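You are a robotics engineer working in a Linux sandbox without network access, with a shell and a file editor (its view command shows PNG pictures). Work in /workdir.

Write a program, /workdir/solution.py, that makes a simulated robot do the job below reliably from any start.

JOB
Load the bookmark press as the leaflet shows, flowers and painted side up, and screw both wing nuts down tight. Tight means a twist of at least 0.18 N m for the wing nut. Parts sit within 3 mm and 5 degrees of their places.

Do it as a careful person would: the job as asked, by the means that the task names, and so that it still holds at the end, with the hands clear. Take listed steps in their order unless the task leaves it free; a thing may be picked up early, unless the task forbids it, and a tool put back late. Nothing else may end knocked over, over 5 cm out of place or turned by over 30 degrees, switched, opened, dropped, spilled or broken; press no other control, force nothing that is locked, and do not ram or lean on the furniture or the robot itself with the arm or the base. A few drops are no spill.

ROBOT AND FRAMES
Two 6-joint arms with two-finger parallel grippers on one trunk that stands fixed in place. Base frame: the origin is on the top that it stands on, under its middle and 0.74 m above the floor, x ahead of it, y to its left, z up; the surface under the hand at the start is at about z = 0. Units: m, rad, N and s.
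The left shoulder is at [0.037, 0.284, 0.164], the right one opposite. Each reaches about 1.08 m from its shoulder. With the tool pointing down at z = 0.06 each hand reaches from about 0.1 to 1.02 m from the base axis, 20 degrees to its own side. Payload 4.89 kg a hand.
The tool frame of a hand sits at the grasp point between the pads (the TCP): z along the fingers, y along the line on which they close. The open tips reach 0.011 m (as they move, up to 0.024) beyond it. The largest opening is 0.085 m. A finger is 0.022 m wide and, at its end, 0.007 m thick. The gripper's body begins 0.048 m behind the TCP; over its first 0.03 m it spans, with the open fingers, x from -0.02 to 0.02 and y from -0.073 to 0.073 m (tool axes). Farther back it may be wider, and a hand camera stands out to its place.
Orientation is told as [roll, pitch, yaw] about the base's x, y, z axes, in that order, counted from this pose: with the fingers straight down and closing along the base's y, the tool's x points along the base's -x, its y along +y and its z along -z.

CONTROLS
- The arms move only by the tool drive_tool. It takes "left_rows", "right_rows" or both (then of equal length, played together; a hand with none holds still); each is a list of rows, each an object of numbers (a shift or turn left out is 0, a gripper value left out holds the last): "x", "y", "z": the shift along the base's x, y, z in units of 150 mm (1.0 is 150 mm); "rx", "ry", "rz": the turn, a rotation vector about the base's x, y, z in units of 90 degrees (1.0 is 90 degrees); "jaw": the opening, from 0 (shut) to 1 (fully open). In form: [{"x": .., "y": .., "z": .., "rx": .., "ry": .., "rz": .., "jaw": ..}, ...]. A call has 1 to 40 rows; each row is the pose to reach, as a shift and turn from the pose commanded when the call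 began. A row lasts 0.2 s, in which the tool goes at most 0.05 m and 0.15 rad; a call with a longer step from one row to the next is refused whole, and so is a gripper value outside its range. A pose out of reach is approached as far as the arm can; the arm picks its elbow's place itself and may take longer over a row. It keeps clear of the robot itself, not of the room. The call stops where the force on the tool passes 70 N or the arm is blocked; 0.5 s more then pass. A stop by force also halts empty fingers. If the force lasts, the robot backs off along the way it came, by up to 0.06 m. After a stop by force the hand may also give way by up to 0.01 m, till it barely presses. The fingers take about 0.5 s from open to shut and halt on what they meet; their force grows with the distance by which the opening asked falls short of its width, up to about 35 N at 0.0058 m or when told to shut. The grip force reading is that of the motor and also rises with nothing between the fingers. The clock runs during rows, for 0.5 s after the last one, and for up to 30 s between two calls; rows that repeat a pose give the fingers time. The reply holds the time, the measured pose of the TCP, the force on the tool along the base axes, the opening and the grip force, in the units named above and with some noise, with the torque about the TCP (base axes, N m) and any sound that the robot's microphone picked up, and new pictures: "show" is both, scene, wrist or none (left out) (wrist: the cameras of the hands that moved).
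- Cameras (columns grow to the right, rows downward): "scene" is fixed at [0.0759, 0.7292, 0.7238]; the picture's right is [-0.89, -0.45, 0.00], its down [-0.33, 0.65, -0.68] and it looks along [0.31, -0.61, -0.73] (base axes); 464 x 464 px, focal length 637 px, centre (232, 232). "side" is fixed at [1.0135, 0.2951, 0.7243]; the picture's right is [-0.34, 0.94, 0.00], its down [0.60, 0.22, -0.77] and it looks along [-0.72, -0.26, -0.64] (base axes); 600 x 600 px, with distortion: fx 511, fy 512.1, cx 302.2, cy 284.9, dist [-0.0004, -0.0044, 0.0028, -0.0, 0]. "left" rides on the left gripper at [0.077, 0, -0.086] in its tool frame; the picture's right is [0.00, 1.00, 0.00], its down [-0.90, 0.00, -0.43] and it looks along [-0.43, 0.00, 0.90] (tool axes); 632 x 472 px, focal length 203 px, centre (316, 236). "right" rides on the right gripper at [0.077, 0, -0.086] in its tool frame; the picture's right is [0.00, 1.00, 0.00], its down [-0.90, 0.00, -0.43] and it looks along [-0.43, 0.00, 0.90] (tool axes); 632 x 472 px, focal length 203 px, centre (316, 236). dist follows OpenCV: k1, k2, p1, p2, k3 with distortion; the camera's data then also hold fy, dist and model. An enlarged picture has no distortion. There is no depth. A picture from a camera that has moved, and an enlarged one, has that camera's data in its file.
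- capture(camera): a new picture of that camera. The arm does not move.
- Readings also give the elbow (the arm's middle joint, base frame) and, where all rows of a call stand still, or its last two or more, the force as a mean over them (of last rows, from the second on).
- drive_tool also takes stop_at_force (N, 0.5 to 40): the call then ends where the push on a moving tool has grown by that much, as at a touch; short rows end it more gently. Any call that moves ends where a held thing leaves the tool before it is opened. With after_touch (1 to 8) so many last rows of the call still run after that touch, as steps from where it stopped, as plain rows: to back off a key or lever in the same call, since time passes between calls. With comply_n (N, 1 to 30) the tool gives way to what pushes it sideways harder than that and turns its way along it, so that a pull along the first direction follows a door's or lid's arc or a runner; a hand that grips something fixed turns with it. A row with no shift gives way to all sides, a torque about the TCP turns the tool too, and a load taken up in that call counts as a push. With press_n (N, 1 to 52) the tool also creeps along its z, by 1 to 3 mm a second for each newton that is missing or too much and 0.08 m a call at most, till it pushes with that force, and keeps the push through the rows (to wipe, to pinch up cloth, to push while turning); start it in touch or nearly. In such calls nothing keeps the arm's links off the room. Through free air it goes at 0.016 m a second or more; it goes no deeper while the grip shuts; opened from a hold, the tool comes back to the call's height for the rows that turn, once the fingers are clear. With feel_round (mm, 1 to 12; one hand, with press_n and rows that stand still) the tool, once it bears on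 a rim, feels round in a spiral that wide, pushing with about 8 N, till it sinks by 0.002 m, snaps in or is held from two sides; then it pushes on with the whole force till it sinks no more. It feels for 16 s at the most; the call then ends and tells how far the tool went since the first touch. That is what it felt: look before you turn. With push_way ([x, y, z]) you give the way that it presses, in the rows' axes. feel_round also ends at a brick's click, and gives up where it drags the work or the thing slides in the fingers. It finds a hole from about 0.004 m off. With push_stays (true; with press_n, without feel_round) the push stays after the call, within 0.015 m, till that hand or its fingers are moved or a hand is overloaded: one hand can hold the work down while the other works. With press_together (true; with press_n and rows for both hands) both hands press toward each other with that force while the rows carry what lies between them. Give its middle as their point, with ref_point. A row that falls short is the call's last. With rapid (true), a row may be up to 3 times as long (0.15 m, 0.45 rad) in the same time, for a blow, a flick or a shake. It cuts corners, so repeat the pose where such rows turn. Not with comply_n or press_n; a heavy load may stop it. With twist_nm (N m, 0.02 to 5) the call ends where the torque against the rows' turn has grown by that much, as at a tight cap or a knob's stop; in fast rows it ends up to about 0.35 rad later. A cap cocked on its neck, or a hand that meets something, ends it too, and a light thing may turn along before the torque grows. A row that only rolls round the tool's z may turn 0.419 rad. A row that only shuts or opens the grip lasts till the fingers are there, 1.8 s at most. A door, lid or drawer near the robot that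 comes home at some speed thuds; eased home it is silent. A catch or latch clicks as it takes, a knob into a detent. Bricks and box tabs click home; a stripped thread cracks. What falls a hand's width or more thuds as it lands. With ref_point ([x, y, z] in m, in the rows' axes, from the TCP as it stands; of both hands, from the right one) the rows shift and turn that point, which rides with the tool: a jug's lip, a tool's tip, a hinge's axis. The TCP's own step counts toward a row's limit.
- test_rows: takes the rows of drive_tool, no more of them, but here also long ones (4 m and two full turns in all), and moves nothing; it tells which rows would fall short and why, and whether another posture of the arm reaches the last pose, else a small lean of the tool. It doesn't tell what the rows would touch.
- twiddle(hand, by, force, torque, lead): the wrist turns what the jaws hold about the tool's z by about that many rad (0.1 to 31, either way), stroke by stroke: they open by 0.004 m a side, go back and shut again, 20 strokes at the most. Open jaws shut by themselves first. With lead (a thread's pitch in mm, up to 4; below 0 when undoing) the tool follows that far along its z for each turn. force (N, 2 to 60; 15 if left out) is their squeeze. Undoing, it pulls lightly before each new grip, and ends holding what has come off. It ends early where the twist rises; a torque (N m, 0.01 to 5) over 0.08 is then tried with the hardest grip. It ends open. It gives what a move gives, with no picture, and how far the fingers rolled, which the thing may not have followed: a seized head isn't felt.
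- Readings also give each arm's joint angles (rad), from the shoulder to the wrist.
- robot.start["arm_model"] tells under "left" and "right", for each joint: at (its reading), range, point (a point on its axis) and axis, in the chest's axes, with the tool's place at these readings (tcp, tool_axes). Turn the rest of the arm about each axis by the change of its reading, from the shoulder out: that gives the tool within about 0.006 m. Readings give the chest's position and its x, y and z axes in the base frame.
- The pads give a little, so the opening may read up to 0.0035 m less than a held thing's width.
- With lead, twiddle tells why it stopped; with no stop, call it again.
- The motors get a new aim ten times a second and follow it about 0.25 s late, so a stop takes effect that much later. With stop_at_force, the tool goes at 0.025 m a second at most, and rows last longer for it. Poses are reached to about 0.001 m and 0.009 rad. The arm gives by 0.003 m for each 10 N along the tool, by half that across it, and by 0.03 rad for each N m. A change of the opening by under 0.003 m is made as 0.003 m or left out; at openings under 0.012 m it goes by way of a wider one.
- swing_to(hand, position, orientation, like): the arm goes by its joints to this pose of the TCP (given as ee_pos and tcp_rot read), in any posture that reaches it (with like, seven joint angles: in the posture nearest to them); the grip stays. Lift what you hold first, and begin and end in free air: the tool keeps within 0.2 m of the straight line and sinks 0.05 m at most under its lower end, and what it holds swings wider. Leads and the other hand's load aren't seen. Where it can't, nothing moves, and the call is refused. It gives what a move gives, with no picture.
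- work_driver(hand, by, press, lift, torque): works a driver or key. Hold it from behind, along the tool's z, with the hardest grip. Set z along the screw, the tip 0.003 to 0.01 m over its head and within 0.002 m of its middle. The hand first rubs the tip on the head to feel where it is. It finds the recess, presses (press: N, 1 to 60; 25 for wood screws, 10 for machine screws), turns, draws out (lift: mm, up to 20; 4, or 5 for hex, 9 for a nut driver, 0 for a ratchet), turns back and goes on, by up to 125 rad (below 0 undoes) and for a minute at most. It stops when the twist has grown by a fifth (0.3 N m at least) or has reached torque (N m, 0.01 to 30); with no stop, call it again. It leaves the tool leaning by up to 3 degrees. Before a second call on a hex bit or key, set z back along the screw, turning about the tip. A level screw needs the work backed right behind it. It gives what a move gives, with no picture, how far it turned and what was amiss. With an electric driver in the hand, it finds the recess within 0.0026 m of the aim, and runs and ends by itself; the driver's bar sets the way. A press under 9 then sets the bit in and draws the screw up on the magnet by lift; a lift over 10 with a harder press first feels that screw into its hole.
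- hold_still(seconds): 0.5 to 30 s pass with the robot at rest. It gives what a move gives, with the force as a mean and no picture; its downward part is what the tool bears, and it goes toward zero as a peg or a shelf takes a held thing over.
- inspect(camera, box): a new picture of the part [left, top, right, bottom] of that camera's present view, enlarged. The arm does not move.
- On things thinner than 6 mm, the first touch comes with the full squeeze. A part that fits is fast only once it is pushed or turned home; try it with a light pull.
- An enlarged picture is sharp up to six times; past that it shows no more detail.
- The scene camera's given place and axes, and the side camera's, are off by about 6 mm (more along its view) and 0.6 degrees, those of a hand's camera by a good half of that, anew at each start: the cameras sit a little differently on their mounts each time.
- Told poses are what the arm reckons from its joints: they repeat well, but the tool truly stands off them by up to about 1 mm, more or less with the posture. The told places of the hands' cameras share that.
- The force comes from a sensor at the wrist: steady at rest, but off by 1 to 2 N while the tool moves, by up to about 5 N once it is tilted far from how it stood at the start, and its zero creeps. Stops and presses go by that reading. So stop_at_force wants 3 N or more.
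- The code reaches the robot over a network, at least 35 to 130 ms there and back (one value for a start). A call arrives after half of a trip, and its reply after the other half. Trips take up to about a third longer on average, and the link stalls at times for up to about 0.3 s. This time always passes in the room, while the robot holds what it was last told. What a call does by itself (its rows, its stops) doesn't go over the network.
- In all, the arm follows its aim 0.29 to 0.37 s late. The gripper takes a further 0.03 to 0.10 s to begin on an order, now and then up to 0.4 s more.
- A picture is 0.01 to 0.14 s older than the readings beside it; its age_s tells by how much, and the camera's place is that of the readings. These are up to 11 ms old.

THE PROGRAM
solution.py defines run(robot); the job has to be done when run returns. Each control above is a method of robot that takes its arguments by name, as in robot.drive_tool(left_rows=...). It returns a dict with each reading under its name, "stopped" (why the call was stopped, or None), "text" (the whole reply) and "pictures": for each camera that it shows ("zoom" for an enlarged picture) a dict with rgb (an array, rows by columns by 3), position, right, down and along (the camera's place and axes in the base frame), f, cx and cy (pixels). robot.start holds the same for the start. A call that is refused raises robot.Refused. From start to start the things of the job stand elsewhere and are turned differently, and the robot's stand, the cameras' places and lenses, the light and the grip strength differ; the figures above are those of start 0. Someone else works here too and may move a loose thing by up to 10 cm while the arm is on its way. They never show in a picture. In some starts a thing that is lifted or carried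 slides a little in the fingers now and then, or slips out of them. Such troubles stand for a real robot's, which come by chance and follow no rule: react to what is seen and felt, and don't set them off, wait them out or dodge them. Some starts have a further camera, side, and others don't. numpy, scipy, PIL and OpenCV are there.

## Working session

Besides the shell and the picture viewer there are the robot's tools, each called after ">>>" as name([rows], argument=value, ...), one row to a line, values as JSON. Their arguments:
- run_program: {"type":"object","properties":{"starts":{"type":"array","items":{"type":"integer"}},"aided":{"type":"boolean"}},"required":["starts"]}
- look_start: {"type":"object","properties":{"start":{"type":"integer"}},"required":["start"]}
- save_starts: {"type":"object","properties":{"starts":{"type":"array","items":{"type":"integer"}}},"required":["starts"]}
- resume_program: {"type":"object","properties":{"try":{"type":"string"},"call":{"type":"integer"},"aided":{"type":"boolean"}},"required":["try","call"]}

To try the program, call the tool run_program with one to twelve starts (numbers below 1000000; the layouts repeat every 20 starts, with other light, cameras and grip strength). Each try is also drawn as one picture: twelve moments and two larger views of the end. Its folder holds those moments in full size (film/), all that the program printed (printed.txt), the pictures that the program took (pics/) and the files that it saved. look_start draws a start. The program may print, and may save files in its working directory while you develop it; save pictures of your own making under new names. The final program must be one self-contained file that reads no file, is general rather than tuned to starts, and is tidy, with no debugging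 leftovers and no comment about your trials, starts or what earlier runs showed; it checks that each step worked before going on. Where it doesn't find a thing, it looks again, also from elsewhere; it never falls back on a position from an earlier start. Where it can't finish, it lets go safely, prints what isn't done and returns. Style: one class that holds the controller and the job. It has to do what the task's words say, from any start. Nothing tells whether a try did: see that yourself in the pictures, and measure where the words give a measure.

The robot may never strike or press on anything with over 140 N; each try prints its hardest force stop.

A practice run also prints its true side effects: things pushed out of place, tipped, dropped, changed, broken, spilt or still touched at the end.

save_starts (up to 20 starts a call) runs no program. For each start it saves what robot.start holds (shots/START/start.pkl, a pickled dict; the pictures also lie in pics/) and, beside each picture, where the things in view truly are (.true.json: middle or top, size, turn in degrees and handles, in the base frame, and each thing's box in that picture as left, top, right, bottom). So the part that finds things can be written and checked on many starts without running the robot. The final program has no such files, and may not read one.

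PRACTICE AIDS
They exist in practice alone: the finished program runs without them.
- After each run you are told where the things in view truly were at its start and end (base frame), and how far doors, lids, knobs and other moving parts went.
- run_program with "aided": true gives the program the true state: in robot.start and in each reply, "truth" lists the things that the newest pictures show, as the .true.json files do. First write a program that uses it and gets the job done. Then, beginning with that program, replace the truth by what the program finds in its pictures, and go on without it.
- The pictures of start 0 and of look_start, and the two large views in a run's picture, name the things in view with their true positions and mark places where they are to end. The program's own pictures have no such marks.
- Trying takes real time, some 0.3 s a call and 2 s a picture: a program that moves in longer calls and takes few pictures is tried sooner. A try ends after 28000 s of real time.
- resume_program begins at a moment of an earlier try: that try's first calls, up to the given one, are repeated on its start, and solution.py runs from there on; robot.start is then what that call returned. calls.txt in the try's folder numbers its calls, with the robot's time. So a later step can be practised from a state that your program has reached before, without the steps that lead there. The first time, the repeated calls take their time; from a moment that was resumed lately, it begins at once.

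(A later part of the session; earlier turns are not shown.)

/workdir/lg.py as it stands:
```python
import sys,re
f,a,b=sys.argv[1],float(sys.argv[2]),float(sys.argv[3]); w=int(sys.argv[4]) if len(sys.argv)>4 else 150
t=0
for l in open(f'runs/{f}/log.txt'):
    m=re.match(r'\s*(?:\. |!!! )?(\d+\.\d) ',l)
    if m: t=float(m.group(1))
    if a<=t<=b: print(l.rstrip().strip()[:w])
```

>>> run_program(starts=[2,12,5,7], aided=true)

```text
start 2: the program ran to its end; ended at 369 s after 287 calls; force stops 0; side effects: none; picture: runs/024_start2/film.png
truly, at the start (base frame, m): bookmark press base middle [0.371, 0.034, 0.031], turned 104.0 degrees; corrugated card middle [0.349, 0.265, 0.021], turned -1.0 degrees; pansy blotter middle [0.388, -0.319, 0.022], turned 0.0 degrees; corrugated card middle [0.388, -0.235, 0.021], turned 0.0 degrees; daisy blotter middle [0.353, 0.433, 0.022], turned -1.0 degrees; corrugated card middle [0.351, 0.349, 0.021], turned -1.0 degrees; painted press board middle [0.388, -0.151, 0.025], turned 0.0 degrees; wing nut middle [0.396, 0.192, 0.007], turned -10.0 degrees; wing nut middle [0.193, -0.153, 0.007], turned -105.0 degrees; bookmark press leaflet middle [0.608, 0.044, 0.133], turned -90.0 degrees; blotter rest board middle [0.355, -0.235, 0.01], turned -90.0 degrees; brush washer plug middle [0.824, 0.2, 0.06], turned 90.0 degrees; pencil sharpener shavings tray middle [0.876, -0.21, 0.021], slid to 0.0 (shut 0.0, open 0.055); brush washer bowl middle [0.96, 0.202, 0.083], turned 90.0 degrees; bud vase middle [0.85, 0.0, 0.067], turned 0.0 degrees; pencil sharpener crank middle [0.937, -0.21, 0.119], turned to -0.0 degrees (shut 0.0, open 360.0)
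truly, at the end (base frame, m): bookmark press base middle [0.371, 0.034, 0.031], turned 105.0 degrees; corrugated card middle [0.371, 0.034, 0.031], turned -75.0 degrees; pansy blotter middle [0.37, 0.034, 0.027], turned -76.0 degrees; corrugated card middle [0.371, 0.034, 0.022], turned -76.0 degrees; daisy blotter middle [0.38, 0.167, 0.011], turned 11.0 degrees; corrugated card middle [0.351, 0.349, 0.021], turned -1.0 degrees; painted press board middle [0.388, -0.151, 0.025], turned 0.0 degrees; wing nut middle [0.395, 0.189, 0.006], turned -9.0 degrees; wing nut middle [0.193, -0.153, 0.007], turned -105.0 degrees; card rest board middle [0.318, 0.35, 0.01], turned -91.0 degrees
truly, parts that move: pencil sharpener shavings tray slides from 0 (shut) to 55 (open) mm: 0 at the start, 0 to 0 on the way, 0 at the end; pencil sharpener crank turns from 0 (shut) to 360 (open) degrees: -0 at the start, -0 to -0 on the way, -0 at the end
Stopped: the daisy blotter is out of reach.
Not done: lay the daisy blotter, lay the card, lay the painted board, screw a wing nut tight, screw a wing nut tight.
242 slip_on: stopped in row 10 (left hand): the held thing left the tool; the commanded pose is now the measured one; 274 take_sheet: the daisy blotter is out of reach; 295 take_sheet: the daisy blotter is out of reach; 315 take_sheet: the daisy blotter is out of reach; 342 take_sheet: the left hand does not hold its part; 364 take_sheet: the daisy blotter is out of reach

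start 12: the program ran to its end; ended at 940 s after 684 calls; force stops 0; side effects: none; picture: runs/024_start12/film.png
truly, at the start (base frame, m): bookmark press base middle [0.363, 0.03, 0.031], turned -86.0 degrees; corrugated card middle [0.347, 0.245, 0.021], turned 12.0 degrees; pansy blotter middle [0.388, -0.319, 0.022], turned 0.0 degrees; corrugated card middle [0.388, -0.235, 0.021], turned 0.0 degrees; daisy blotter middle [0.312, 0.409, 0.022], turned 12.0 degrees; corrugated card middle [0.329, 0.327, 0.021], turned 12.0 degrees; painted press board middle [0.388, -0.151, 0.025], turned 0.0 degrees; wing nut middle [0.256, 0.118, 0.007], turned 113.0 degrees; wing nut middle [0.194, -0.157, 0.007], turned 83.0 degrees; bookmark press leaflet middle [0.609, 0.078, 0.133], turned -89.0 degrees; pencil sharpener crank middle [0.937, -0.21, 0.119], turned to -0.0 degrees (shut 0.0, open 360.0); blotter rest board middle [0.355, -0.235, 0.01], turned -90.0 degrees; bud vase middle [0.85, 0.0, 0.067], turned 0.0 degrees; brush washer bowl middle [0.96, 0.202, 0.083], turned 90.0 degrees; brush washer scrub mat middle [0.96, 0.2, 0.057], turned to -0.0 degrees (shut 0.0, open 360.0); paint tube middle [0.94, -0.01, 0.064], turned 90.0 degrees
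truly, at the end (base frame, m): bookmark press base middle [0.359, 0.027, 0.031], turned -91.0 degrees; corrugated card middle [0.359, 0.027, 0.04], turned -91.0 degrees; pansy blotter middle [0.358, 0.027, 0.026], turned -91.0 degrees; corrugated card middle [0.36, 0.027, 0.022], turned -91.0 degrees; daisy blotter middle [0.358, 0.027, 0.035], turned -91.0 degrees; corrugated card middle [0.359, 0.027, 0.031], turned -91.0 degrees; painted press board middle [0.359, 0.028, 0.048], turned -91.0 degrees; wing nut middle [0.36, 0.105, 0.063], turned 121.0 degrees; wing nut middle [0.358, -0.051, 0.063], turned 119.0 degrees
truly, parts that move: pencil sharpener crank turns from 0 (shut) to 360 (open) degrees: -0 at the start, -0 to -0 on the way, -0 at the end; brush washer scrub mat turns from 0 (shut) to 360 (open) degrees: -0 at the start, -0 to -0 on the way, -0 at the end
The press is loaded and both wing nuts are tight.

start 5: the program ran to its end; ended at 429 s after 366 calls; force stops 0; side effects: none; picture: runs/024_start5/film.png
truly, at the start (base frame, m): bookmark press base middle [0.29, 0.061, 0.031], turned 159.0 degrees; corrugated card middle [0.371, 0.235, 0.021], turned 9.0 degrees; pansy blotter middle [0.375, -0.327, 0.022], turned 4.0 degrees; corrugated card middle [0.369, -0.243, 0.021], turned 4.0 degrees; daisy blotter middle [0.344, 0.401, 0.022], turned 9.0 degrees; corrugated card middle [0.358, 0.318, 0.021], turned 9.0 degrees; painted press board middle [0.362, -0.159, 0.025], turned 4.0 degrees; wing nut middle [0.384, 0.487, 0.007], turned 83.0 degrees; wing nut middle [0.219, -0.128, 0.011], turned 8.0 degrees; bookmark press leaflet middle [0.616, 0.008, 0.133], turned -91.0 degrees; blotter rest board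 middle [0.336, -0.246, 0.01], turned -86.0 degrees; card rest board middle [0.325, 0.313, 0.01], turned -81.0 degrees; bud vase middle [0.85, 0.0, 0.067], turned 0.0 degrees
truly, at the end (base frame, m): bookmark press base middle [0.289, 0.061, 0.031], turned 159.0 degrees; corrugated card middle [0.289, 0.061, 0.04], turned -22.0 degrees; pansy blotter middle [0.289, 0.061, 0.026], turned -21.0 degrees; corrugated card middle [0.289, 0.061, 0.022], turned -22.0 degrees; daisy blotter middle [0.289, 0.06, 0.035], turned -21.0 degrees; corrugated card middle [0.289, 0.06, 0.031], turned -21.0 degrees; painted press board middle [0.362, -0.159, 0.025], turned 4.0 degrees; wing nut middle [0.384, 0.487, 0.007], turned 83.0 degrees; wing nut middle [0.219, -0.128, 0.011], turned 9.0 degrees; card rest board middle [0.325, 0.313, 0.01], turned -81.0 degrees
Stopped: the painted board is out of reach.
Not done: lay the painted board, screw a wing nut tight, screw a wing nut tight.
325 take_sheet: the painted board is out of reach; 345 take_sheet: the painted board is out of reach; 365 take_sheet: the painted board is out of reach; 385 take_sheet: the painted board is out of reach; 404 take_sheet: the painted board is out of reach; 424 take_sheet: the painted board is out of reach

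start 7: the program ran to its end; ended at 1194 s after 888 calls; force stops 0; side effects: none; picture: runs/024_start7/film.png
truly, at the start (base frame, m): bookmark press base middle [0.32, -0.042, 0.031], turned 108.0 degrees; corrugated card middle [0.375, 0.163, 0.021], turned -2.0 degrees; pansy blotter middle [0.366, -0.421, 0.022], turned -1.0 degrees; corrugated card middle [0.367, -0.337, 0.021], turned -1.0 degrees; daisy blotter middle [0.381, 0.331, 0.022], turned -2.0 degrees; corrugated card middle [0.378, 0.247, 0.021], turned -2.0 degrees; painted press board middle [0.369, -0.253, 0.025], turned -1.0 degrees; wing nut middle [0.24, 0.141, 0.015], turned 166.0 degrees; wing nut middle [0.315, -0.179, 0.007], turned -7.0 degrees; bookmark press leaflet middle [0.607, -0.07, 0.133], turned -89.0 degrees; brush washer plug middle [0.824, 0.1, 0.06], turned 90.0 degrees; brush washer cord middle [0.863, 0.095, 0.009]; bud vase middle [0.85, -0.1, 0.067], turned 0.0 degrees; brush washer bowl middle [0.96, 0.102, 0.083], turned 90.0 degrees; brush washer scrub mat middle [0.96, 0.1, 0.057], turned to -0.0 degrees (shut 0.0, open 360.0); brush washer middle [0.979, 0.1, 0.026], turned 90.0 degrees
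truly, at the end (base frame, m): bookmark press base middle [0.321, -0.043, 0.031], turned 104.0 degrees; corrugated card middle [0.322, -0.043, 0.04], turned -76.0 degrees; pansy blotter middle [0.321, -0.042, 0.026], turned -76.0 degrees; corrugated card middle [0.321, -0.043, 0.022], turned -76.0 degrees; daisy blotter middle [0.321, -0.042, 0.035], turned -76.0 degrees; corrugated card middle [0.321, -0.042, 0.031], turned -76.0 degrees; painted press board middle [0.321, -0.043, 0.048], turned -76.0 degrees; wing nut middle [0.302, 0.033, 0.063], turned 127.0 degrees; wing nut middle [0.34, -0.118, 0.063], turned 113.0 degrees; blotter rest board middle [0.334, -0.336, 0.01], turned -91.0 degrees
truly, parts that move: brush washer scrub mat turns from 0 (shut) to 360 (open) degrees: -0 at the start, -0 to -0 on the way, -0 at the end; mailer right inner wall turns from 90 (shut) to 0 (open) degrees: 0 at the start, 0 to 0 on the way, 0 at the end
The press is loaded and both wing nuts are tight.
854 fasten: the wing nut could not be stood up; 992 see_nut_on_bolt: the wing nut is not seen on its bolt
```

```bash
cd /workdir; grep -n "screw_down" runs/024_start12/log.txt | cut -c1-100; awk '/screw_down/{n++} n==1' runs/024_start12/log.txt | grep -v "TRUTH \(cor\|pan\|dai\|pai\)" | head -44 | sed 's/^ *//' | cut -c1-130; grep -h "see_press" runs/024_start*/log.txt | grep -o "\[0\.[0-9]*[],]" | sort | uniq -c | tr '\n' ' '; echo; python3 lg.py 024_start5 300 326
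```

```text
193:     467.3 screw_down left [357.4 107.2 67.0 h4.9 t0.1] 1.658 False
272:     752.8 screw_down right [362.4 -49.8 67.8 h3.9 t0.5] 1.658 False
317:   905.4 screw_down left [361.0 105.8 62.0 h126.0 t0.1] 1.658 True
467.3 screw_down left [357.4 107.2 67.0 h4.9 t0.1] 1.658 False
. 480.5 {'stop_at_force': 3}  [0.3578, 0.107, 0.0928] 0.084 F [-0.1, 0.3, 0.3] Mz 0.01 w 0.0424 []
. 483.9 {'twist_nm': 0.09}  [0.358, 0.1069, 0.0927] -1.632 F [0.1, 0.9, 0.0] Mz 0.02 w 0.0032 []
. 492.0 {'twist_nm': 0.09}  [0.3582, 0.1069, 0.0919] -1.634 F [0.6, 0.3, -0.3] Mz 0.02 w 0.0032 []
. 499.9 {'twist_nm': 0.09}  [0.3573, 0.1064, 0.0914] -1.632 F [-0.5, -0.4, -0.2] Mz 0.05 w 0.0032 []
. 507.9 {'twist_nm': 0.09}  [0.3573, 0.107, 0.0914] -1.635 F [-0.1, 0.1, -0.7] Mz 0.03 w 0.0032 []
. 516.7 {'twist_nm': 0.09}  [0.3578, 0.1069, 0.0904] -1.634 F [-0.3, -0.1, -0.6] Mz 0.03 w 0.0032 []
. 530.8 {'twist_nm': 0.09}  [0.3578, 0.1068, 0.09] -1.632 F [-0.4, 0.1, 0.3] Mz 0.02 w 0.0032 []
. 543.1 {'twist_nm': 0.09}  [0.3579, 0.1072, 0.0892] -1.632 F [-0.3, 0.2, 0.2] Mz 0.01 w 0.0032 []
. 555.1 {'twist_nm': 0.09}  [0.358, 0.1068, 0.0889] -1.634 F [-0.3, 0.2, 0.1] Mz 0.01 w 0.0032 []
. 566.4 {'twist_nm': 0.09}  [0.3575, 0.1066, 0.0881] -1.635 F [-1.5, 0.0, -0.1] Mz 0.02 w 0.0032 []
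. 580.1 {'twist_nm': 0.09}  [0.3578, 0.1073, 0.0878] -1.635 F [0.1, 0.1, -0.2] Mz 0.03 w 0.0032 []
. 593.2 {'twist_nm': 0.09}  [0.3577, 0.1065, 0.0874] -1.635 F [-0.4, 0.2, -0.2] Mz 0.03 w 0.0032 []
. 602.5 {'twist_nm': 0.09} row 15 (left hand): the torque grew by the amount asked [0.3577, 0.1066, 0.0872] -0.144 F [-0.6, 0.3, -
. 603.6 {'press_n': 25}  [0.3578, 0.1067, 0.0864] -0.229 F [-5.9, 3.8, 24.9] Mz 0.12 w 0.0032 []
. 604.8 {'press_n': 25}  [0.3579, 0.1066, 0.0861] -0.331 F [-6.6, 3.9, 23.9] Mz 0.16 w 0.0032 []
. 605.9 {'press_n': 25}  [0.3579, 0.1066, 0.0861] -0.424 F [-7.1, 4.1, 24.0] Mz 0.18 w 0.0032 []
. 607.0 {'press_n': 25}  [0.358, 0.1066, 0.0861] -0.525 F [-6.9, 3.6, 24.0] Mz 0.23 w 0.0032 []
. 608.2 {'press_n': 25}  [0.3581, 0.1066, 0.0861] -0.627 F [-7.1, 4.2, 24.6] Mz 0.29 w 0.0036 []
. 609.3 {'press_n': 25}  [0.3581, 0.1066, 0.0861] -0.726 F [-7.6, 4.0, 24.2] Mz 0.33 w 0.0036 []
. 610.5 {'press_n': 25}  [0.3581, 0.1066, 0.086] -0.818 F [-4.5, 2.4, 23.4] Mz 0.38 w 0.0036 []
. 611.6 {'press_n': 25}  [0.3582, 0.1066, 0.0859] -0.921 F [-5.7, 2.7, 26.1] Mz 0.43 w 0.0036 []
615.6 see_nut_on_bolt -1
615.6 examine [0.358  0.1081 0.066 ] ((0 0))
TRUTH bookmark press base (0.36, 0.028, 0.031) -88.0 0
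TRUTH wing nut (0.358, 0.106, 0.063) 127.0 0
-> best_nut  ([357.7 106.2 62.3 h126.9 t0.6] 0.6083) [0.61, 0.61, 0.61, 0.61] 
-> examine  [357.7 106.2 62.3 h126.9 t0.6]  
-> see_press  True [0.54, 0.5, 0.47, 0.4] [359.5 28.8 0.0 h-89.0 t0.0]
-> see_nut_on_bolt  [357.7 106.2 62.3 h126.9 t0.6]  
623.0 fasten
623.0 find_nut
-> see_press  True [0.55, 0.46, 0.41, 0.41] [359.0 28.1 0.0 h-88.6 t0.0]
-> steel_spots  [[ 0.197 -0.145  0.012] [ 0.086  0.482  0.012] [ 0.542 -0.145  0.012] [ 0.086  0.368  0.012] [ 0.125  0.386  0.012
641.1 examine [ 0.197 -0.145  0.012] ((0 0) (30 0) (30 -19) (30 19) (30 -40) (30 40))
-> best_nut  ([193.7 -156.9 7.2 h82.7 t90.4] 0.5639) [0.56, 0.56, 0.56, 0.56] 
-> examine  [193.7 -156.9 7.2 h82.7 t90.4]  
-> find_nut  [193.7 -156.9 7.2 h82.7 t90.4]  
654.6 take_nut [193.7 -156.9 7.2 h82.7 t90.4]
-> best_nut  ([193.6 -156.9 7.1 h83.2 t90.3] 0.5982) [0.6, 0.6] 
. 673.3 {'stop_at_force': 3}  [0.1995, -0.1573, 0.0238] 3.023 F [-0.1, 0.2, 0.5] Mz 0.0 w 0.0436 []
-> take_nut  (right [-5.8 0.0 16.7 h-90.0 t90.0])  
676.1 set_down right [-5.8 0.0 16.7 h-90.0 t90.0]
. 687.0 {'stop_at_force': 3} row 12 (right hand): F by as mu [0.3938, -0.3186, 0.0309] -0.007 F [-1.8, -0.3, 1.8] Mz -0.02 w 0.032
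      1 [0.47,       2 [0.48,       1 [0.49]       2 [0.5,       3 [0.51,       1 [0.53,       1 [0.54,       4 [0.55,       1 [0.55]       3 [0.56,       1 [0.57,       2 [0.58,       2 [0.59,       2 [0.6,       1 [0.61,       3 [0.62,       3 [0.63,       1 [0.64,       1 [0.64]       3 [0.65,       1 [0.66,       2 [0.67,       2 [0.69,       1 [0.7,       1 [0.74,       1 [0.75, 
. 300.4 {'stop_at_force': 6}  [0.2966, 0.0581, 0.0588] -0.38 F [1.1, -0.3, -0.5] Mz 0.01 w 0.0561 []
TRUTH bookmark press base (0.289, 0.061, 0.031) 159.0 0
TRUTH corrugated card (0.288, 0.061, 0.044) -22.0 0
TRUTH pansy blotter (0.289, 0.061, 0.026) -21.0 0
TRUTH corrugated card (0.289, 0.061, 0.022) -22.0 0
TRUTH corrugated card (0.289, 0.06, 0.031) -21.0 0
-> see_bolt  [0.2173 0.0896 0.063 ] [0.72, 0.72]
TRUTH corrugated card (0.289, 0.061, 0.04) -22.0 0
-> see_bolt  [0.217  0.0894 0.063 ] [0.62, 0.61]
-> see_bolt  [0.3619 0.0328 0.063 ] [0.65, 0.65, 0.54]
-> seated  True
303.8 lay painted board
303.8 find_sheet painted board
-> find_slabs painted board (([550.9 -99.5 31.8 h89.8 t1.3] 0.6359)) [0.69, 0.69, 0.64, 0.63]
-> find_sheet  [550.9 -99.5 31.8 h89.8 t1.3]
316.4 take_sheet painted board [550.9 -99.5 31.8 h89.8 t1.3]
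!!! 325.2 take_sheet the painted board is out of reach
```

View /workdir/runs/024_start12/film.png

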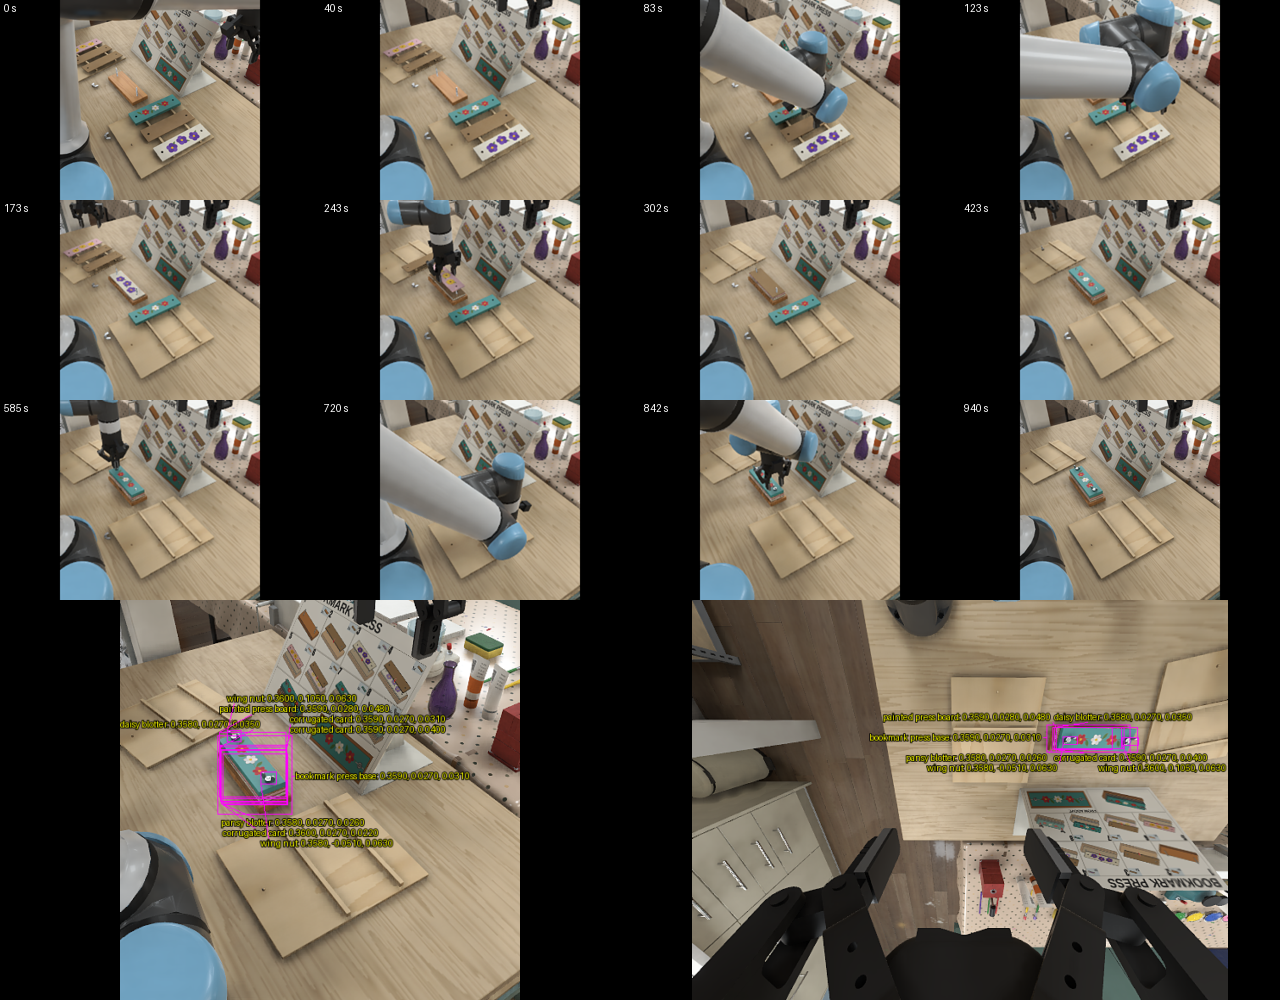

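```bash
cd /workdir; python3 lg.py 024_start12 905 940 120 | grep "^\.\|TRUTH \(wing\|book\)"; echo; python3 lg.py 024_start7 380 1000 110 | grep "TRUTH wing\|-> examine\|-> take_nut\|!!!\|start_thread\|see_held_nut\|screw_down" | head -50;  python3 lg.py 024_start7 970 995 110 | grep "best_nut\|see_press"
```

```text
. 919.7 {'stop_at_force': 3}  [0.3609, 0.1055, 0.0875] -0.941 F [-0.7, -0.3, 0.4] Mz 0.01 w 0.0416 []
. 922.2 {'press_n': 25}  [0.3611, 0.1049, 0.0867] -1.03 F [-5.1, 1.3, 23.2] Mz 0.42 w 0.0036 []
TRUTH bookmark press base (0.359, 0.027, 0.031) -91.0 0
TRUTH wing nut (0.36, 0.105, 0.063) 121.0 0
TRUTH wing nut (0.358, -0.051, 0.063) 119.0 0

-> take_nut  (right [-6.5 0.0 16.1 h-90.2 t91.4])
TRUTH wing nut (0.36, -0.42, 0.018) -90.0 0
-> examine  [359.3 -420.8 16.9 h89.9 t0.9]
-> take_nut  (right [-0.1 0.0 22.0 h-90.2 t179.6])
437.9 start_thread right [-0.1 0.0 22.0 h-90.2 t179.6]
-> see_held_nut  [-0.2 -0.3 21.8 h-90.6 t178.6] [0.65, 0.65, 0.38, 0.33]
TRUTH wing nut (0.343, -0.117, 0.068) 6.0 0
-> examine  [343.2 -117.0 67.7 h5.6 t0.2]
469.0 screw_down right [343.2 -117.0 67.7 h5.6 t0.2] 1.658 False
TRUTH wing nut (0.343, -0.117, 0.063) 123.0 0
-> examine  [342.3 -117.3 62.8 h122.9 t1.0]
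-> examine  [239.5 140.7 15.1 h165.7 t117.7]
-> take_nut  (left [-5.0 0.0 18.1 h-90.1 t62.2])
TRUTH wing nut (0.369, 0.331, 0.015) -90.0 118
-> examine  [368.8 331.1 14.4 h-89.9 t118.3]
-> take_nut  (left [-4.9 0.0 18.5 h-90.2 t61.9])
TRUTH wing nut (0.37, 0.332, 0.015) -89.0 118
-> examine  [369.9 331.9 14.8 h-89.9 t119.3]
-> take_nut  (left [-4.9 0.0 18.2 h-89.7 t60.6])
TRUTH wing nut (0.369, 0.331, 0.015) -88.0 118
-> examine  [369.6 331.4 14.9 h-88.2 t118.2]
-> take_nut  (left [-5.4 0.0 18.3 h-90.2 t62.1])
-> examine  [369.6 331.5 14.8 h-90.4 t120.4]
-> take_nut  (left [-4.6 0.0 18.2 h-90.2 t59.4])
TRUTH wing nut (0.37, 0.332, 0.015) -88.0 118
-> examine  [370.0 331.6 14.0 h-88.2 t118.5]
-> take_nut  (left [-4.9 0.0 18.9 h-89.7 t61.3])
!!! 854.4 fasten the wing nut could not be stood up
TRUTH wing nut (0.37, 0.332, 0.015) -91.0 118
-> examine  [369.6 331.6 15.3 h-89.2 t117.8]
-> take_nut  (left [-5.4 0.0 18.1 h-89.8 t62.5])
TRUTH wing nut (0.373, 0.333, 0.016) -90.0 90
-> examine  [372.9 333.0 15.9 h-88.4 t88.0]
-> take_nut  (left [-6.6 0.0 17.1 h-90.3 t91.8])
TRUTH wing nut (0.376, 0.331, 0.018) -74.0 0
-> examine  [376.1 331.2 17.8 h106.2 t1.2]
-> take_nut  (left [0.6 0.0 22.2 h-90.0 t179.3])
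955.6 start_thread left [0.6 0.0 22.2 h-90.0 t179.3]
-> see_held_nut  [0.2 0.3 22.1 h-89.2 t179.2] [0.63, 0.63, 0.4, 0.39]
TRUTH wing nut (0.299, 0.032, 0.068) 5.0 0
TRUTH wing nut (0.343, -0.117, 0.063) 122.0 0
-> examine  [298.6 32.3 67.4 h5.1 t0.2]
!!! 992.2 see_nut_on_bolt the wing nut is not seen on its bolt
-> examine  [298.6 32.3 68.0 h5.3 t0.2]
-> best_nut  ([298.6 32.3 67.4 h5.1 t0.2] 0.5732) [0.57, 0.57, 0.57, 0.57]
-> see_press  True [0.56, 0.54, 0.43, 0.27] [308.0 1.3 0.0 h-73.6 t0.0]
-> best_nut  ([277.0 82.2 98.0 h1.9 t1.8] 0.2882) [0.29, 0.28, 0.28, 0.28]
-> see_press  True [0.69, 0.49, 0.29, 0.27] [321.1 -44.0 0.0 h-73.8 t0.0]
```

```bash
cd /workdir; wc -l core.py dev.py; sed -n 1,420p core.py
```

```text
 1224 core.py
   76 dev.py
 1300 total
"""Load the bookmark press in the leaflet's order and screw both wing nuts tight.

Poses are 4 x 4 matrices in the base frame. Things are found by matching the edges of their
shapes to the pictures of the hand cameras, which are calibrated on the sheets first.
"""
import itertools

import cv2
import numpy as np
from numpy.linalg import inv, norm
from scipy.optimize import least_squares
from scipy.spatial.transform import Rotation

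DEG = np.pi / 180
UP = np.array([0.0, 0.0, 1.0])
DOWN = np.diag([-1.0, 1.0, -1.0])
SIDE = {"left": 1, "right": -1}

# The layers from the base up, as the leaflet shows them.
ORDER = ("card", "pansy blotter", "card", "daisy blotter", "card", "painted board")
THICKNESS = {"base": 0.020, "card": 0.004, "pansy blotter": 0.005, "daisy blotter": 0.005, "painted board": 0.012}
# Colours as (log red/green, log blue/green), counted from the table's wood.
TINT = {"base": (0.17, -0.19), "card": (0.055, -0.06), "pansy blotter": (-0.115, 0.16), "daisy blotter": (0.04, 0.26),
        "painted board": (-0.68, 0.22), "steel": (-0.13, 0.22), "leaflet": (-0.09, 0.14)}

BOARD_TOP, RAIL_TOP = 0.009, 0.019
SHEET_WIDTH = 0.056
BOLT_X, BOLT_TOP, THREAD_PITCH = 0.078, 0.063, 0.001
NUT_SPAN, NUT_HEIGHT = 0.032, 0.018
WING_MM = [(4.5, 1.3), (12.2, 4.8), (12.9, 5.8), (16, 14.4), (15.9, 15.7), (15.1, 17.2), (13.8, 18), (9.3, 18),
           (8.2, 17.4), (7.5, 16.2), (4.5, 5.6)]
TWIST = 0.40       # N m, well over the 0.18 that counts as tight
HOLD_DOWN = 25     # N on the nut, so that the loose press does not turn along
TRAVEL_Z = 0.12
ARM_GIVE = (0.00015, 0.00015, 0.0003)   # m per N, with the fingers down

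# Where the left hand looks from (x, y, z, yaw in degrees); the right hand mirrors it.
OVERVIEW = ((0.39, 0.15, 0.24, 0), (0.37, 0.33, 0.22, 0), (0.34, 0.26, 0.22, 110), (0.34, 0.26, 0.22, -110))
CLOSE_VIEWS = ((0.36, 0.27, 0.13, -110), (0.41, 0.24, 0.13, 0), (0.36, 0.27, 0.13, 110))
# How a sheet may lie: the height of its middle, and its slope along and across in degrees.
LIES = [(z, 0, 0) for z in (0.025, 0.005, 0.045, 0.068)] + [
    (z, sign * along, sign * across) for z, along, across in
    ((0.016, 0, 22), (0.032, 0, 18), (0.018, 8, 0), (0.038, 17, 0), (0.02, 0, 38), (0.035, 0, 38), (0.025, 10, 18),
     (0.025, 10, -18), (0.045, 28, 0)) for sign in (-1, 1)]
# How a nut may lie: the slope of its bore and its roll about it, in degrees. The first is upright.
NUT_ATTITUDES = [(0, 0), *itertools.product((30, 55, 72, 90, 110, 130), (0, -19, 19, -40, 40))]
# How far a fit may move a sheet (x, y, z, and about them) that lies at a known height, about so, or anyhow.
FLAT = (0.01, 0.01, 1e-5, 1e-4, 1e-4, 0.05)
STEADY = (0.01, 0.01, 0.004, 0.02, 0.03, 0.05)
LOOSE = (0.01, 0.01, 0.01, 0.2, 0.1, 0.05)


# ---------------------------------------------------------------- poses

def rot(vector):
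    return cv2.Rodrigues(np.asarray(vector, float))[0]


def unrot(matrix):
    return Rotation.from_matrix(matrix).as_rotvec()


def wrap(angle):
    return (angle + np.pi) % (2 * np.pi) - np.pi


def frame(place=(0, 0, 0), axes=np.eye(3)):
    pose = np.eye(4)
    pose[:3, :3], pose[:3, 3] = axes, place
    return pose


def level(x, y, z, yaw=0.0):
    return frame([x, y, z], rot(UP * yaw))


def tool_at(place, yaw=0.0, pitch=0.0, bank=0.0):
    """A pose with the fingers down; a positive pitch leans the hand so that its camera rises."""
    return frame(place, rot(UP * yaw) @ rot([bank, 0, 0]) @ rot([0, pitch, 0]) @ DOWN)


def apply(pose, points):
    return np.asarray(points, float) @ pose[:3, :3].T + pose[:3, 3]


def shifted(pose, by):
    return frame(pose[:3, 3] + by, pose[:3, :3])


def heading(pose):
    return np.arctan2(pose[1, 0], pose[0, 0])


def tilt(pose):
    return np.arccos(np.clip(pose[2, 2], -1, 1))


def gap(a, b):
    """Distance and angle between two poses."""
    return norm(a[:3, 3] - b[:3, 3]), norm(unrot(a[:3, :3] @ b[:3, :3].T))


def lean_and_yaw(tool):
    back = -tool[:3, 2]
    lean = np.cross(UP, back) * np.arctan2(norm(back[:2]), back[2]) / max(norm(back[:2]), 1e-12)
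    return lean, heading(rot(-lean) @ tool[:3, :3] @ DOWN)


def between(start, goal, step, long_way=False):
    """Tool poses, one for each row, from start to goal."""
    (lean, yaw), (goal_lean, goal_yaw) = lean_and_yaw(start), lean_and_yaw(goal)
    turn, shift = wrap(goal_yaw - yaw), goal[:3, 3] - start[:3, 3]
    turn -= long_way * 2 * np.pi * np.sign(turn)
    count = int(max(norm(shift) / step, (abs(turn) + norm(goal_lean - lean)) / 0.14)) + 1
    return [frame(start[:3, 3] + shift * t, rot(lean + (goal_lean - lean) * t) @ rot(UP * (yaw + turn * t)) @ DOWN)
            for t in np.arange(1, count + 1) / count]


# ---------------------------------------------------------------- shapes

def box(x0, x1, y0, y1):
    return np.array([[x0, y0], [x1, y0], [x1, y1], [x0, y1]])


def grid(xs, ys):
    return np.array([[x, y, 0] for x in xs for y in ys])


def circle(radius, x=0.0, corners=16):
    angles = np.arange(corners) * 2 * np.pi / corners
    return np.c_[x + radius * np.cos(angles), radius * np.sin(angles)]


def prism(polygon, low, high, spacing=None, place=np.eye(4), rims=(-1, 1)):
    """A convex prism as bounding planes and edge samples (point, tangent, both face normals, smoothness).

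    With no height it is the rim of a hole; with no spacing it only hides things.
    """
    corner = np.c_[polygon, np.zeros(len(polygon))]
    side = np.roll(corner, -1, 0) - corner
    tangent = side / norm(side, axis=1, keepdims=True)
    normal = np.cross(tangent, UP)
    planes = np.r_[np.c_[normal, -np.sum(normal * corner, 1)], [[0, 0, 1, -high], [0, 0, -1, low]]] @ inv(place)

    def fractions(length):
        count = max(1, round(length / spacing))
        return (np.arange(count) + 0.5) / count

    samples = []
    for i in range(len(corner) if spacing else 0):
        for rim in rims:
            start, wall = corner[i] + UP * (high if rim > 0 else low), normal[i] if high > low else UP * rim
            samples += [[start + t * side[i], tangent[i], wall, UP * rim, 0 * UP] for t in fractions(norm(side[i]))]
        if high > low:
            smooth = UP * (normal[i - 1] @ normal[i] > 0.3)
            samples += [[corner[i] + UP * (low + t * (high - low)), UP, normal[i - 1], normal[i], smooth]
                        for t in fractions(high - low)]
    edges = np.array(samples, float).reshape(-1, 5, 3)
    edges[:, :4] = edges[:, :4] @ place[:3, :3].T
    edges[:, 0] += place[:3, 3]
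    return {"solids": [planes] if high > low else [], "edges": edges}


def join(*parts):
    return {"solids": [solid for part in parts for solid in part["solids"]],
            "edges": np.concatenate([part["edges"] for part in parts])}


def solids_at(shape, pose):
    return [solid @ inv(pose) for solid in shape["solids"]]


def sheet_shape(kind):
    """A sheet; the origin is the middle of its top."""
    holes = [prism(circle(0.0036, x), 0, 0, 0.005, rims=[1]) for x in (-BOLT_X, BOLT_X)]
    return join(prism(box(-0.0949, 0.0949, -0.0279, 0.0279), -THICKNESS[kind], 0, 0.005), *holes)


def press_shape(top):
    """The base with its bolts and a stack that ends at this height; the origin is the middle of that top."""
    bottom = THICKNESS["base"] - top
    parts = [prism(circle(0.003, x, 8), 0, BOLT_TOP - top, 0.005, rims=[1]) for x in (-BOLT_X, BOLT_X)]
    parts += [prism(box(-0.0949, 0.0949, -0.0279, 0.0279), bottom, 0, 0.005)] if bottom < 0 else []
    return join(prism(box(-0.0998, 0.0998, -0.0348, 0.0348), -top, bottom - 0.0006, 0.005), *parts)


def bolt_shape(length):
    """The free end of a bolt; the origin is the middle of its top."""
    return join(prism(circle(0.003), -length, -0.0008, 0.002, rims=[1]),
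                prism(circle(0.0022), -0.0008, 0, 0.002, rims=[1]))


def nut_shape():
    """A wing nut about its middle: x from wing tip to wing tip, z from the boss to the wings."""
    wing, foot = np.array(WING_MM) / 1000 - [0, NUT_HEIGHT / 2], 0.0001 - NUT_HEIGHT / 2
    wings = [prism(wing, -0.0012, 0.0012, 0.0016, frame(axes=rot(UP * yaw) @ rot([np.pi / 2, 0, 0])))
             for yaw in (0, np.pi)]
    bore = [prism(circle(0.0035), z, z, 0.002, rims=[rim]) for z, rim in ((foot, -1), (-0.001, 1))]
    return join(prism(circle(0.0068, corners=24), foot, -0.001, 0.0016), *wings, *bore)


def finger_reach(opening):
    """How far the finger tips stand beyond the TCP."""
    return np.sqrt(0.05715 ** 2 - (opening / 2 - 0.0054) ** 2) - 0.0329


def finger_corners(opening):
    return np.array([[x, y * opening / 2, finger_reach(opening)] for x in (-0.011, 0.011) for y in (-1, 1)])


def gripper_shape(opening):
    tip, half = finger_reach(opening), opening / 2
    parts = [prism(box(-0.04, 0.04, -0.045, 0.045), -0.15, -0.064)]
    for mirror in (level(0, 0, 0), level(0, 0, 0, np.pi)):
        parts += [prism(box(-0.012, 0.012, half, half + 0.009), tip - 0.04, tip + 0.001, place=mirror),
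                  prism(box(-0.012, 0.012, half + 0.005, half + 0.016), tip - 0.04, tip - 0.008, place=mirror),
                  prism(box(-0.02, 0.02, min(half, 0.01 + opening / 5), half + 0.03), -0.09, tip - 0.04, place=mirror)]
    return join(*parts)


def hidden(eye, points, solids):
    """Which points have a solid between them and the eye."""
    covered = np.zeros(len(points), bool)
    for solid in solids:
        a, b = points @ solid[:, :3].T + solid[:, 3] + 1e-4, solid[:, :3] @ eye + solid[:, 3] + 1e-4
        crossing = a / (a - b + 1e-15)
        enter = np.where((a > 0) & (b <= 0), crossing, 0).max(1)
        leave = np.where((a <= 0) & (b > 0), crossing, 1).min(1)
        covered |= (enter < leave) & ~((a > 0) & (b > 0)).any(1)
    return covered


def outline(shape, pose, eye):
    """The points and tangents of the edges that a shape turns to the eye."""
    edges, eye = shape["edges"], apply(inv(pose), eye)
    one, other = (np.sum(edges[:, k] * (eye - edges[:, 0]), 1) > 0 for k in (2, 3))
    edges = edges[np.where(edges[:, 4, 2] > 0, one ^ other, one | other)]
    edges = edges[~hidden(eye, edges[:, 0], shape["solids"])]
    return apply(pose, edges[:, 0]), edges[:, 1] @ pose[:3, :3].T


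# ---------------------------------------------------------------- pictures

def told_pose(picture):
    axes = np.column_stack([picture[key] for key in ("right", "down", "along")])
    return frame(picture["position"], Rotation.from_matrix(axes).as_matrix())


def project(view, points):
    seen = apply(inv(view["camera"]), points)
    return view["centre"] + view["f"] * seen[..., :2] / np.maximum(seen[..., 2:], 1e-4)


def in_sight(view, points):
    pixels = project(view, points)
    inside = np.all((pixels > 2) & (pixels < np.array(view["image"].shape[1::-1]) - 3), 1)
    return inside & ~hidden(view["camera"][:3, 3], points, view["solids"])


def sample(image, pixels):
    return cv2.remap(image, pixels.astype(np.float32), None, cv2.INTER_LINEAR, borderMode=cv2.BORDER_REPLICATE)


def chroma(colours):
    logs = np.log(colours + 4)
    return logs[..., ::2] - logs[..., 1:2]


def top_view(view, middle, half, cell):
    """The picture redrawn on a level square (columns along x, rows along y), where it is valid, and its points."""
    steps = np.arange(-half, half + cell / 2, cell)
    points = np.stack(np.broadcast_arrays(middle[0] + steps[None], middle[1] + steps[:, None], middle[2]), -1)
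    blur = int(cell * view["f"] / norm(view["camera"][:3, 3] - middle)) | 1
    image = sample(cv2.blur(view["image"], (blur, blur)), project(view, points))
    coarse = points[::3, ::3]
    valid = in_sight(view, coarse.reshape(-1, 3)).reshape(coarse.shape[:2]).astype(np.uint8)
    valid = cv2.resize(valid, image.shape[1::-1], interpolation=cv2.INTER_NEAREST)
    return image, cv2.erode(valid, np.ones((3, 3))) > 0, points


def search(view, shape, guesses, radius, cell):
    """Slide guessed poses, all at one place, over the picture; yield the best matches first."""
    middle, eye = guesses[0][:3, 3], view["camera"][:3, 3]
    span, rim = int(radius / cell), int(1.15 * norm(shape["edges"][:, 0], axis=1).max() / cell) + 8
    image, valid, _ = top_view(view, middle, (span + rim) * cell, cell)
    image = np.log(cv2.GaussianBlur(image, (0, 0), 0.7) + 12)
    dx, dy = (cv2.Sobel(image, cv2.CV_32F, *order, scale=1 / 8) for order in ((1, 0), (0, 1)))
    slope = [norm(dx * float(np.cos(a)) + dy * float(np.sin(a)), axis=2) for a in np.arange(8) * np.pi / 8]
    contrast = [(slope[k] - slope[k - 4]) / (slope[k] + slope[k - 4] + 0.04) for k in range(8)]
    contrast = [np.where(valid, cv2.dilate(c, np.ones((2, 2))), np.float32(0.1)) for c in contrast]

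    def cells(points):
        return (eye + (points - eye) * (middle[2] - eye[2]) / (points[:, 2:] - eye[2]) - middle)[:, :2] / cell

    matches, size = [], 2 * span + 1
    for guess in guesses:
        points, tangents = outline(shape, guess, eye)
        along = cells(points + 1e-4 * tangents) - cells(points)
        ways = np.round(np.arctan2(along[:, 0], -along[:, 1]) * 8 / np.pi).astype(int) % 8
        total = np.zeros((size, size), np.float32)
        for (i, j), way in zip(np.clip(np.round(cells(points) + 0.5).astype(int) + rim, 0, 2 * rim), ways):
            total += contrast[way][j:j + size, i:i + size]
        peaks = (total == cv2.dilate(total, np.ones((9, 9)))) & (total > max(0.2 * len(points), 0.5 * total.max()))
        matches += [(total[j, i] / len(points), shifted(guess, [(i - span) * cell, (j - span) * cell, 0]))
                    for j, i in zip(*np.nonzero(peaks))]
    given = []
    for _, pose in sorted(matches, key=lambda match: -match[0])[:400]:
        if all(norm(pose[:3, 3] - old[:3, 3]) > 6 * cell or np.sum(pose[:3, :3] * old[:3, :3]) < 2.9 for old in given):
            given.append(pose)
            yield pose


def edge_offsets(view, points, tangents, reach):
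    """For each edge point: how far off the picture's edge lies, its strength, in which direction, within what reach."""
    pixels = project(view, points)
    along = project(view, points + 1e-4 * tangents) - pixels
    along /= norm(along, axis=1, keepdims=True) + 1e-12
    across = along[:, ::-1] * [-1, 1]
    way = np.stack([np.sum((project(view, points + 1e-4 * axis) - pixels) * across, 1) for axis in np.eye(3)], 1) / 1e-4
    scale = norm(way, axis=1) + 1e-9
    limit = np.maximum(reach * scale, 1.2)[:, None]
    steps = np.arange(-np.ceil(limit.max()) - 1.5, np.ceil(limit.max()) + 1.6, 0.5)
    profile = sum(sample(view["image"], (pixels + k * along)[:, None] + steps[:, None] * across[:, None])
                  for k in (-1, 0, 1)) / 3
    slope, steps = norm(profile[:, 2:] - profile[:, :-2], axis=2), steps[2:-2]
    before, here, after = slope[:, :-2], slope[:, 1:-1], slope[:, 2:]
    strength = here / (here + 0.025 * (profile.mean((1, 2))[:, None] + 40))
    strength *= (here >= before) & (here > after) & (np.abs(steps) <= limit)
    best = np.arange(len(points)), (strength ** 2 * np.exp(-(steps / limit) ** 2)).argmax(1)
    fraction = 0.25 * (after - before)[best] / ((2 * here - before - after)[best] + 1e-9)
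    offset = steps[best[1]] + np.clip(fraction, -0.25, 0.25)
    return offset / scale, strength[best], way / scale[:, None], limit[:, 0] / scale


def fit(views, shape, guess, freedom, reach=0.003):
    """Pull a shape onto the pictures' edges, moving about as much as freedom allows in its own six axes.

    Returns the pose and how well the edges bear it out, from 0 to 1.
    """
    pose, prior = guess, np.kron(np.eye(2), guess[:3, :3].T) / np.array(freedom)[:, None]
    for reach in np.geomspace(reach, 0.0004, 7):
        rows = [prior]
        wanted = [prior @ np.r_[guess[:3, 3] - pose[:3, 3], unrot(guess[:3, :3] @ pose[:3, :3].T)]]
        support, share = [], 0
        for view in views:
            points, tangents = outline(shape, pose, view["camera"][:3, 3])
            seen = in_sight(view, points)
            if seen.sum() < 8:
                continue
            offset, strength, way, limit = edge_offsets(view, points[seen], tangents[seen], reach)
            weight = strength / np.hypot(limit, 3 * offset)
            rows.append(np.c_[way, np.cross(points[seen] - pose[:3, 3], way)] * weight[:, None])
            wanted.append(offset * weight)
            support.append(strength * np.exp(-(1.5 * offset / limit) ** 2))
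            share = max(share, seen.mean())
        if not support:
            return guess, 0.0
        change = np.linalg.lstsq(np.vstack(rows), np.concatenate(wanted), rcond=None)[0]
        pose = frame(pose[:3, 3] + change[:3], rot(change[3:]) @ pose[:3, :3])
    return pose, np.concatenate(support).mean() * min(1, share / 0.4)


def distinct(sheets):
    """Of (pose, support) pairs, the best one for each sheet."""
    kept = []
    for pose, support in sorted(sheets, key=lambda sheet: -sheet[1]):
        if all(np.any(np.abs(apply(inv(old), pose[:3, 3]))[:2] > (0.15, 0.04)) for old, _ in kept):
            kept.append((pose, support))
    return kept


class BookmarkPress:
    """Drives both arms through the job. A step that did not work raises RuntimeError and is tried anew."""

    def __init__(self, robot):
        self.robot, self.now = robot, robot.start
        self.arms = robot.start["arm_model"]
        self.shapes = {kind: sheet_shape(kind) for kind in ORDER} | {"press": press_shape(THICKNESS["base"])}
        self.nut = nut_shape()
        self.mount = {hand: inv(self.pose(hand)) @ told_pose(robot.start["pictures"][hand]) for hand in SIDE}
        self.wood = {}            # the table's colour in each camera
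        self.leaflet = None       # the middle of its foot
        self.middle = 0.0         # y of the table's middle
        self.press = None
        self.places = {}          # kind: where the loose sheets of that kind were seen
        self.stages = {}          # flat spots on each rest board, to stand a nut on
        self.stack = ["base"]
        self.nuts = []            # the ends of the press (-1, 1) whose bolts bear a nut
        self.tight = set()
        self.active = "left"
        self.load = {}            # hand: the width of what it holds, and the tool's pose where it took it
        self.last_place = None    # where the part in work was last seen, put or lost

    # ------------------------------------------------------------ readings and the arms' geometry

    def call(self, control, **arguments):
        try:
            reply = getattr(self.robot, control)(**arguments)
        except self.robot.Refused as refusal:
            raise RuntimeError(f"{control} was refused: {refusal}") from refusal
        if "left_ee_pos" in reply:
            self.now = reply
        return reply

    def pose(self, hand):
        return frame(self.now[hand + "_ee_pos"], Rotation.from_euler("xyz", self.now[hand + "_tcp_rot"]).as_matrix() @ DOWN)

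    def opening(self, hand):
        return float(np.clip(self.now[hand + "_grip_width"], 0, 0.085))

    def stack_top(self):
        return sum(THICKNESS[kind] for kind in self.stack)

    def forward(self, hand, angles):
        """The tool's pose and each joint's point and axis at these angles."""
        arm, link = self.arms[hand], frame(self.now["chest position"], np.transpose(self.now["chest axes"]))
        points, axes = [], []
        for point, axis, angle in zip(np.array(arm["point"]), np.array(arm["axis"]), angles - arm["at"]):
            points.append(apply(link, point))
            axes.append(link[:3, :3] @ axis)
```

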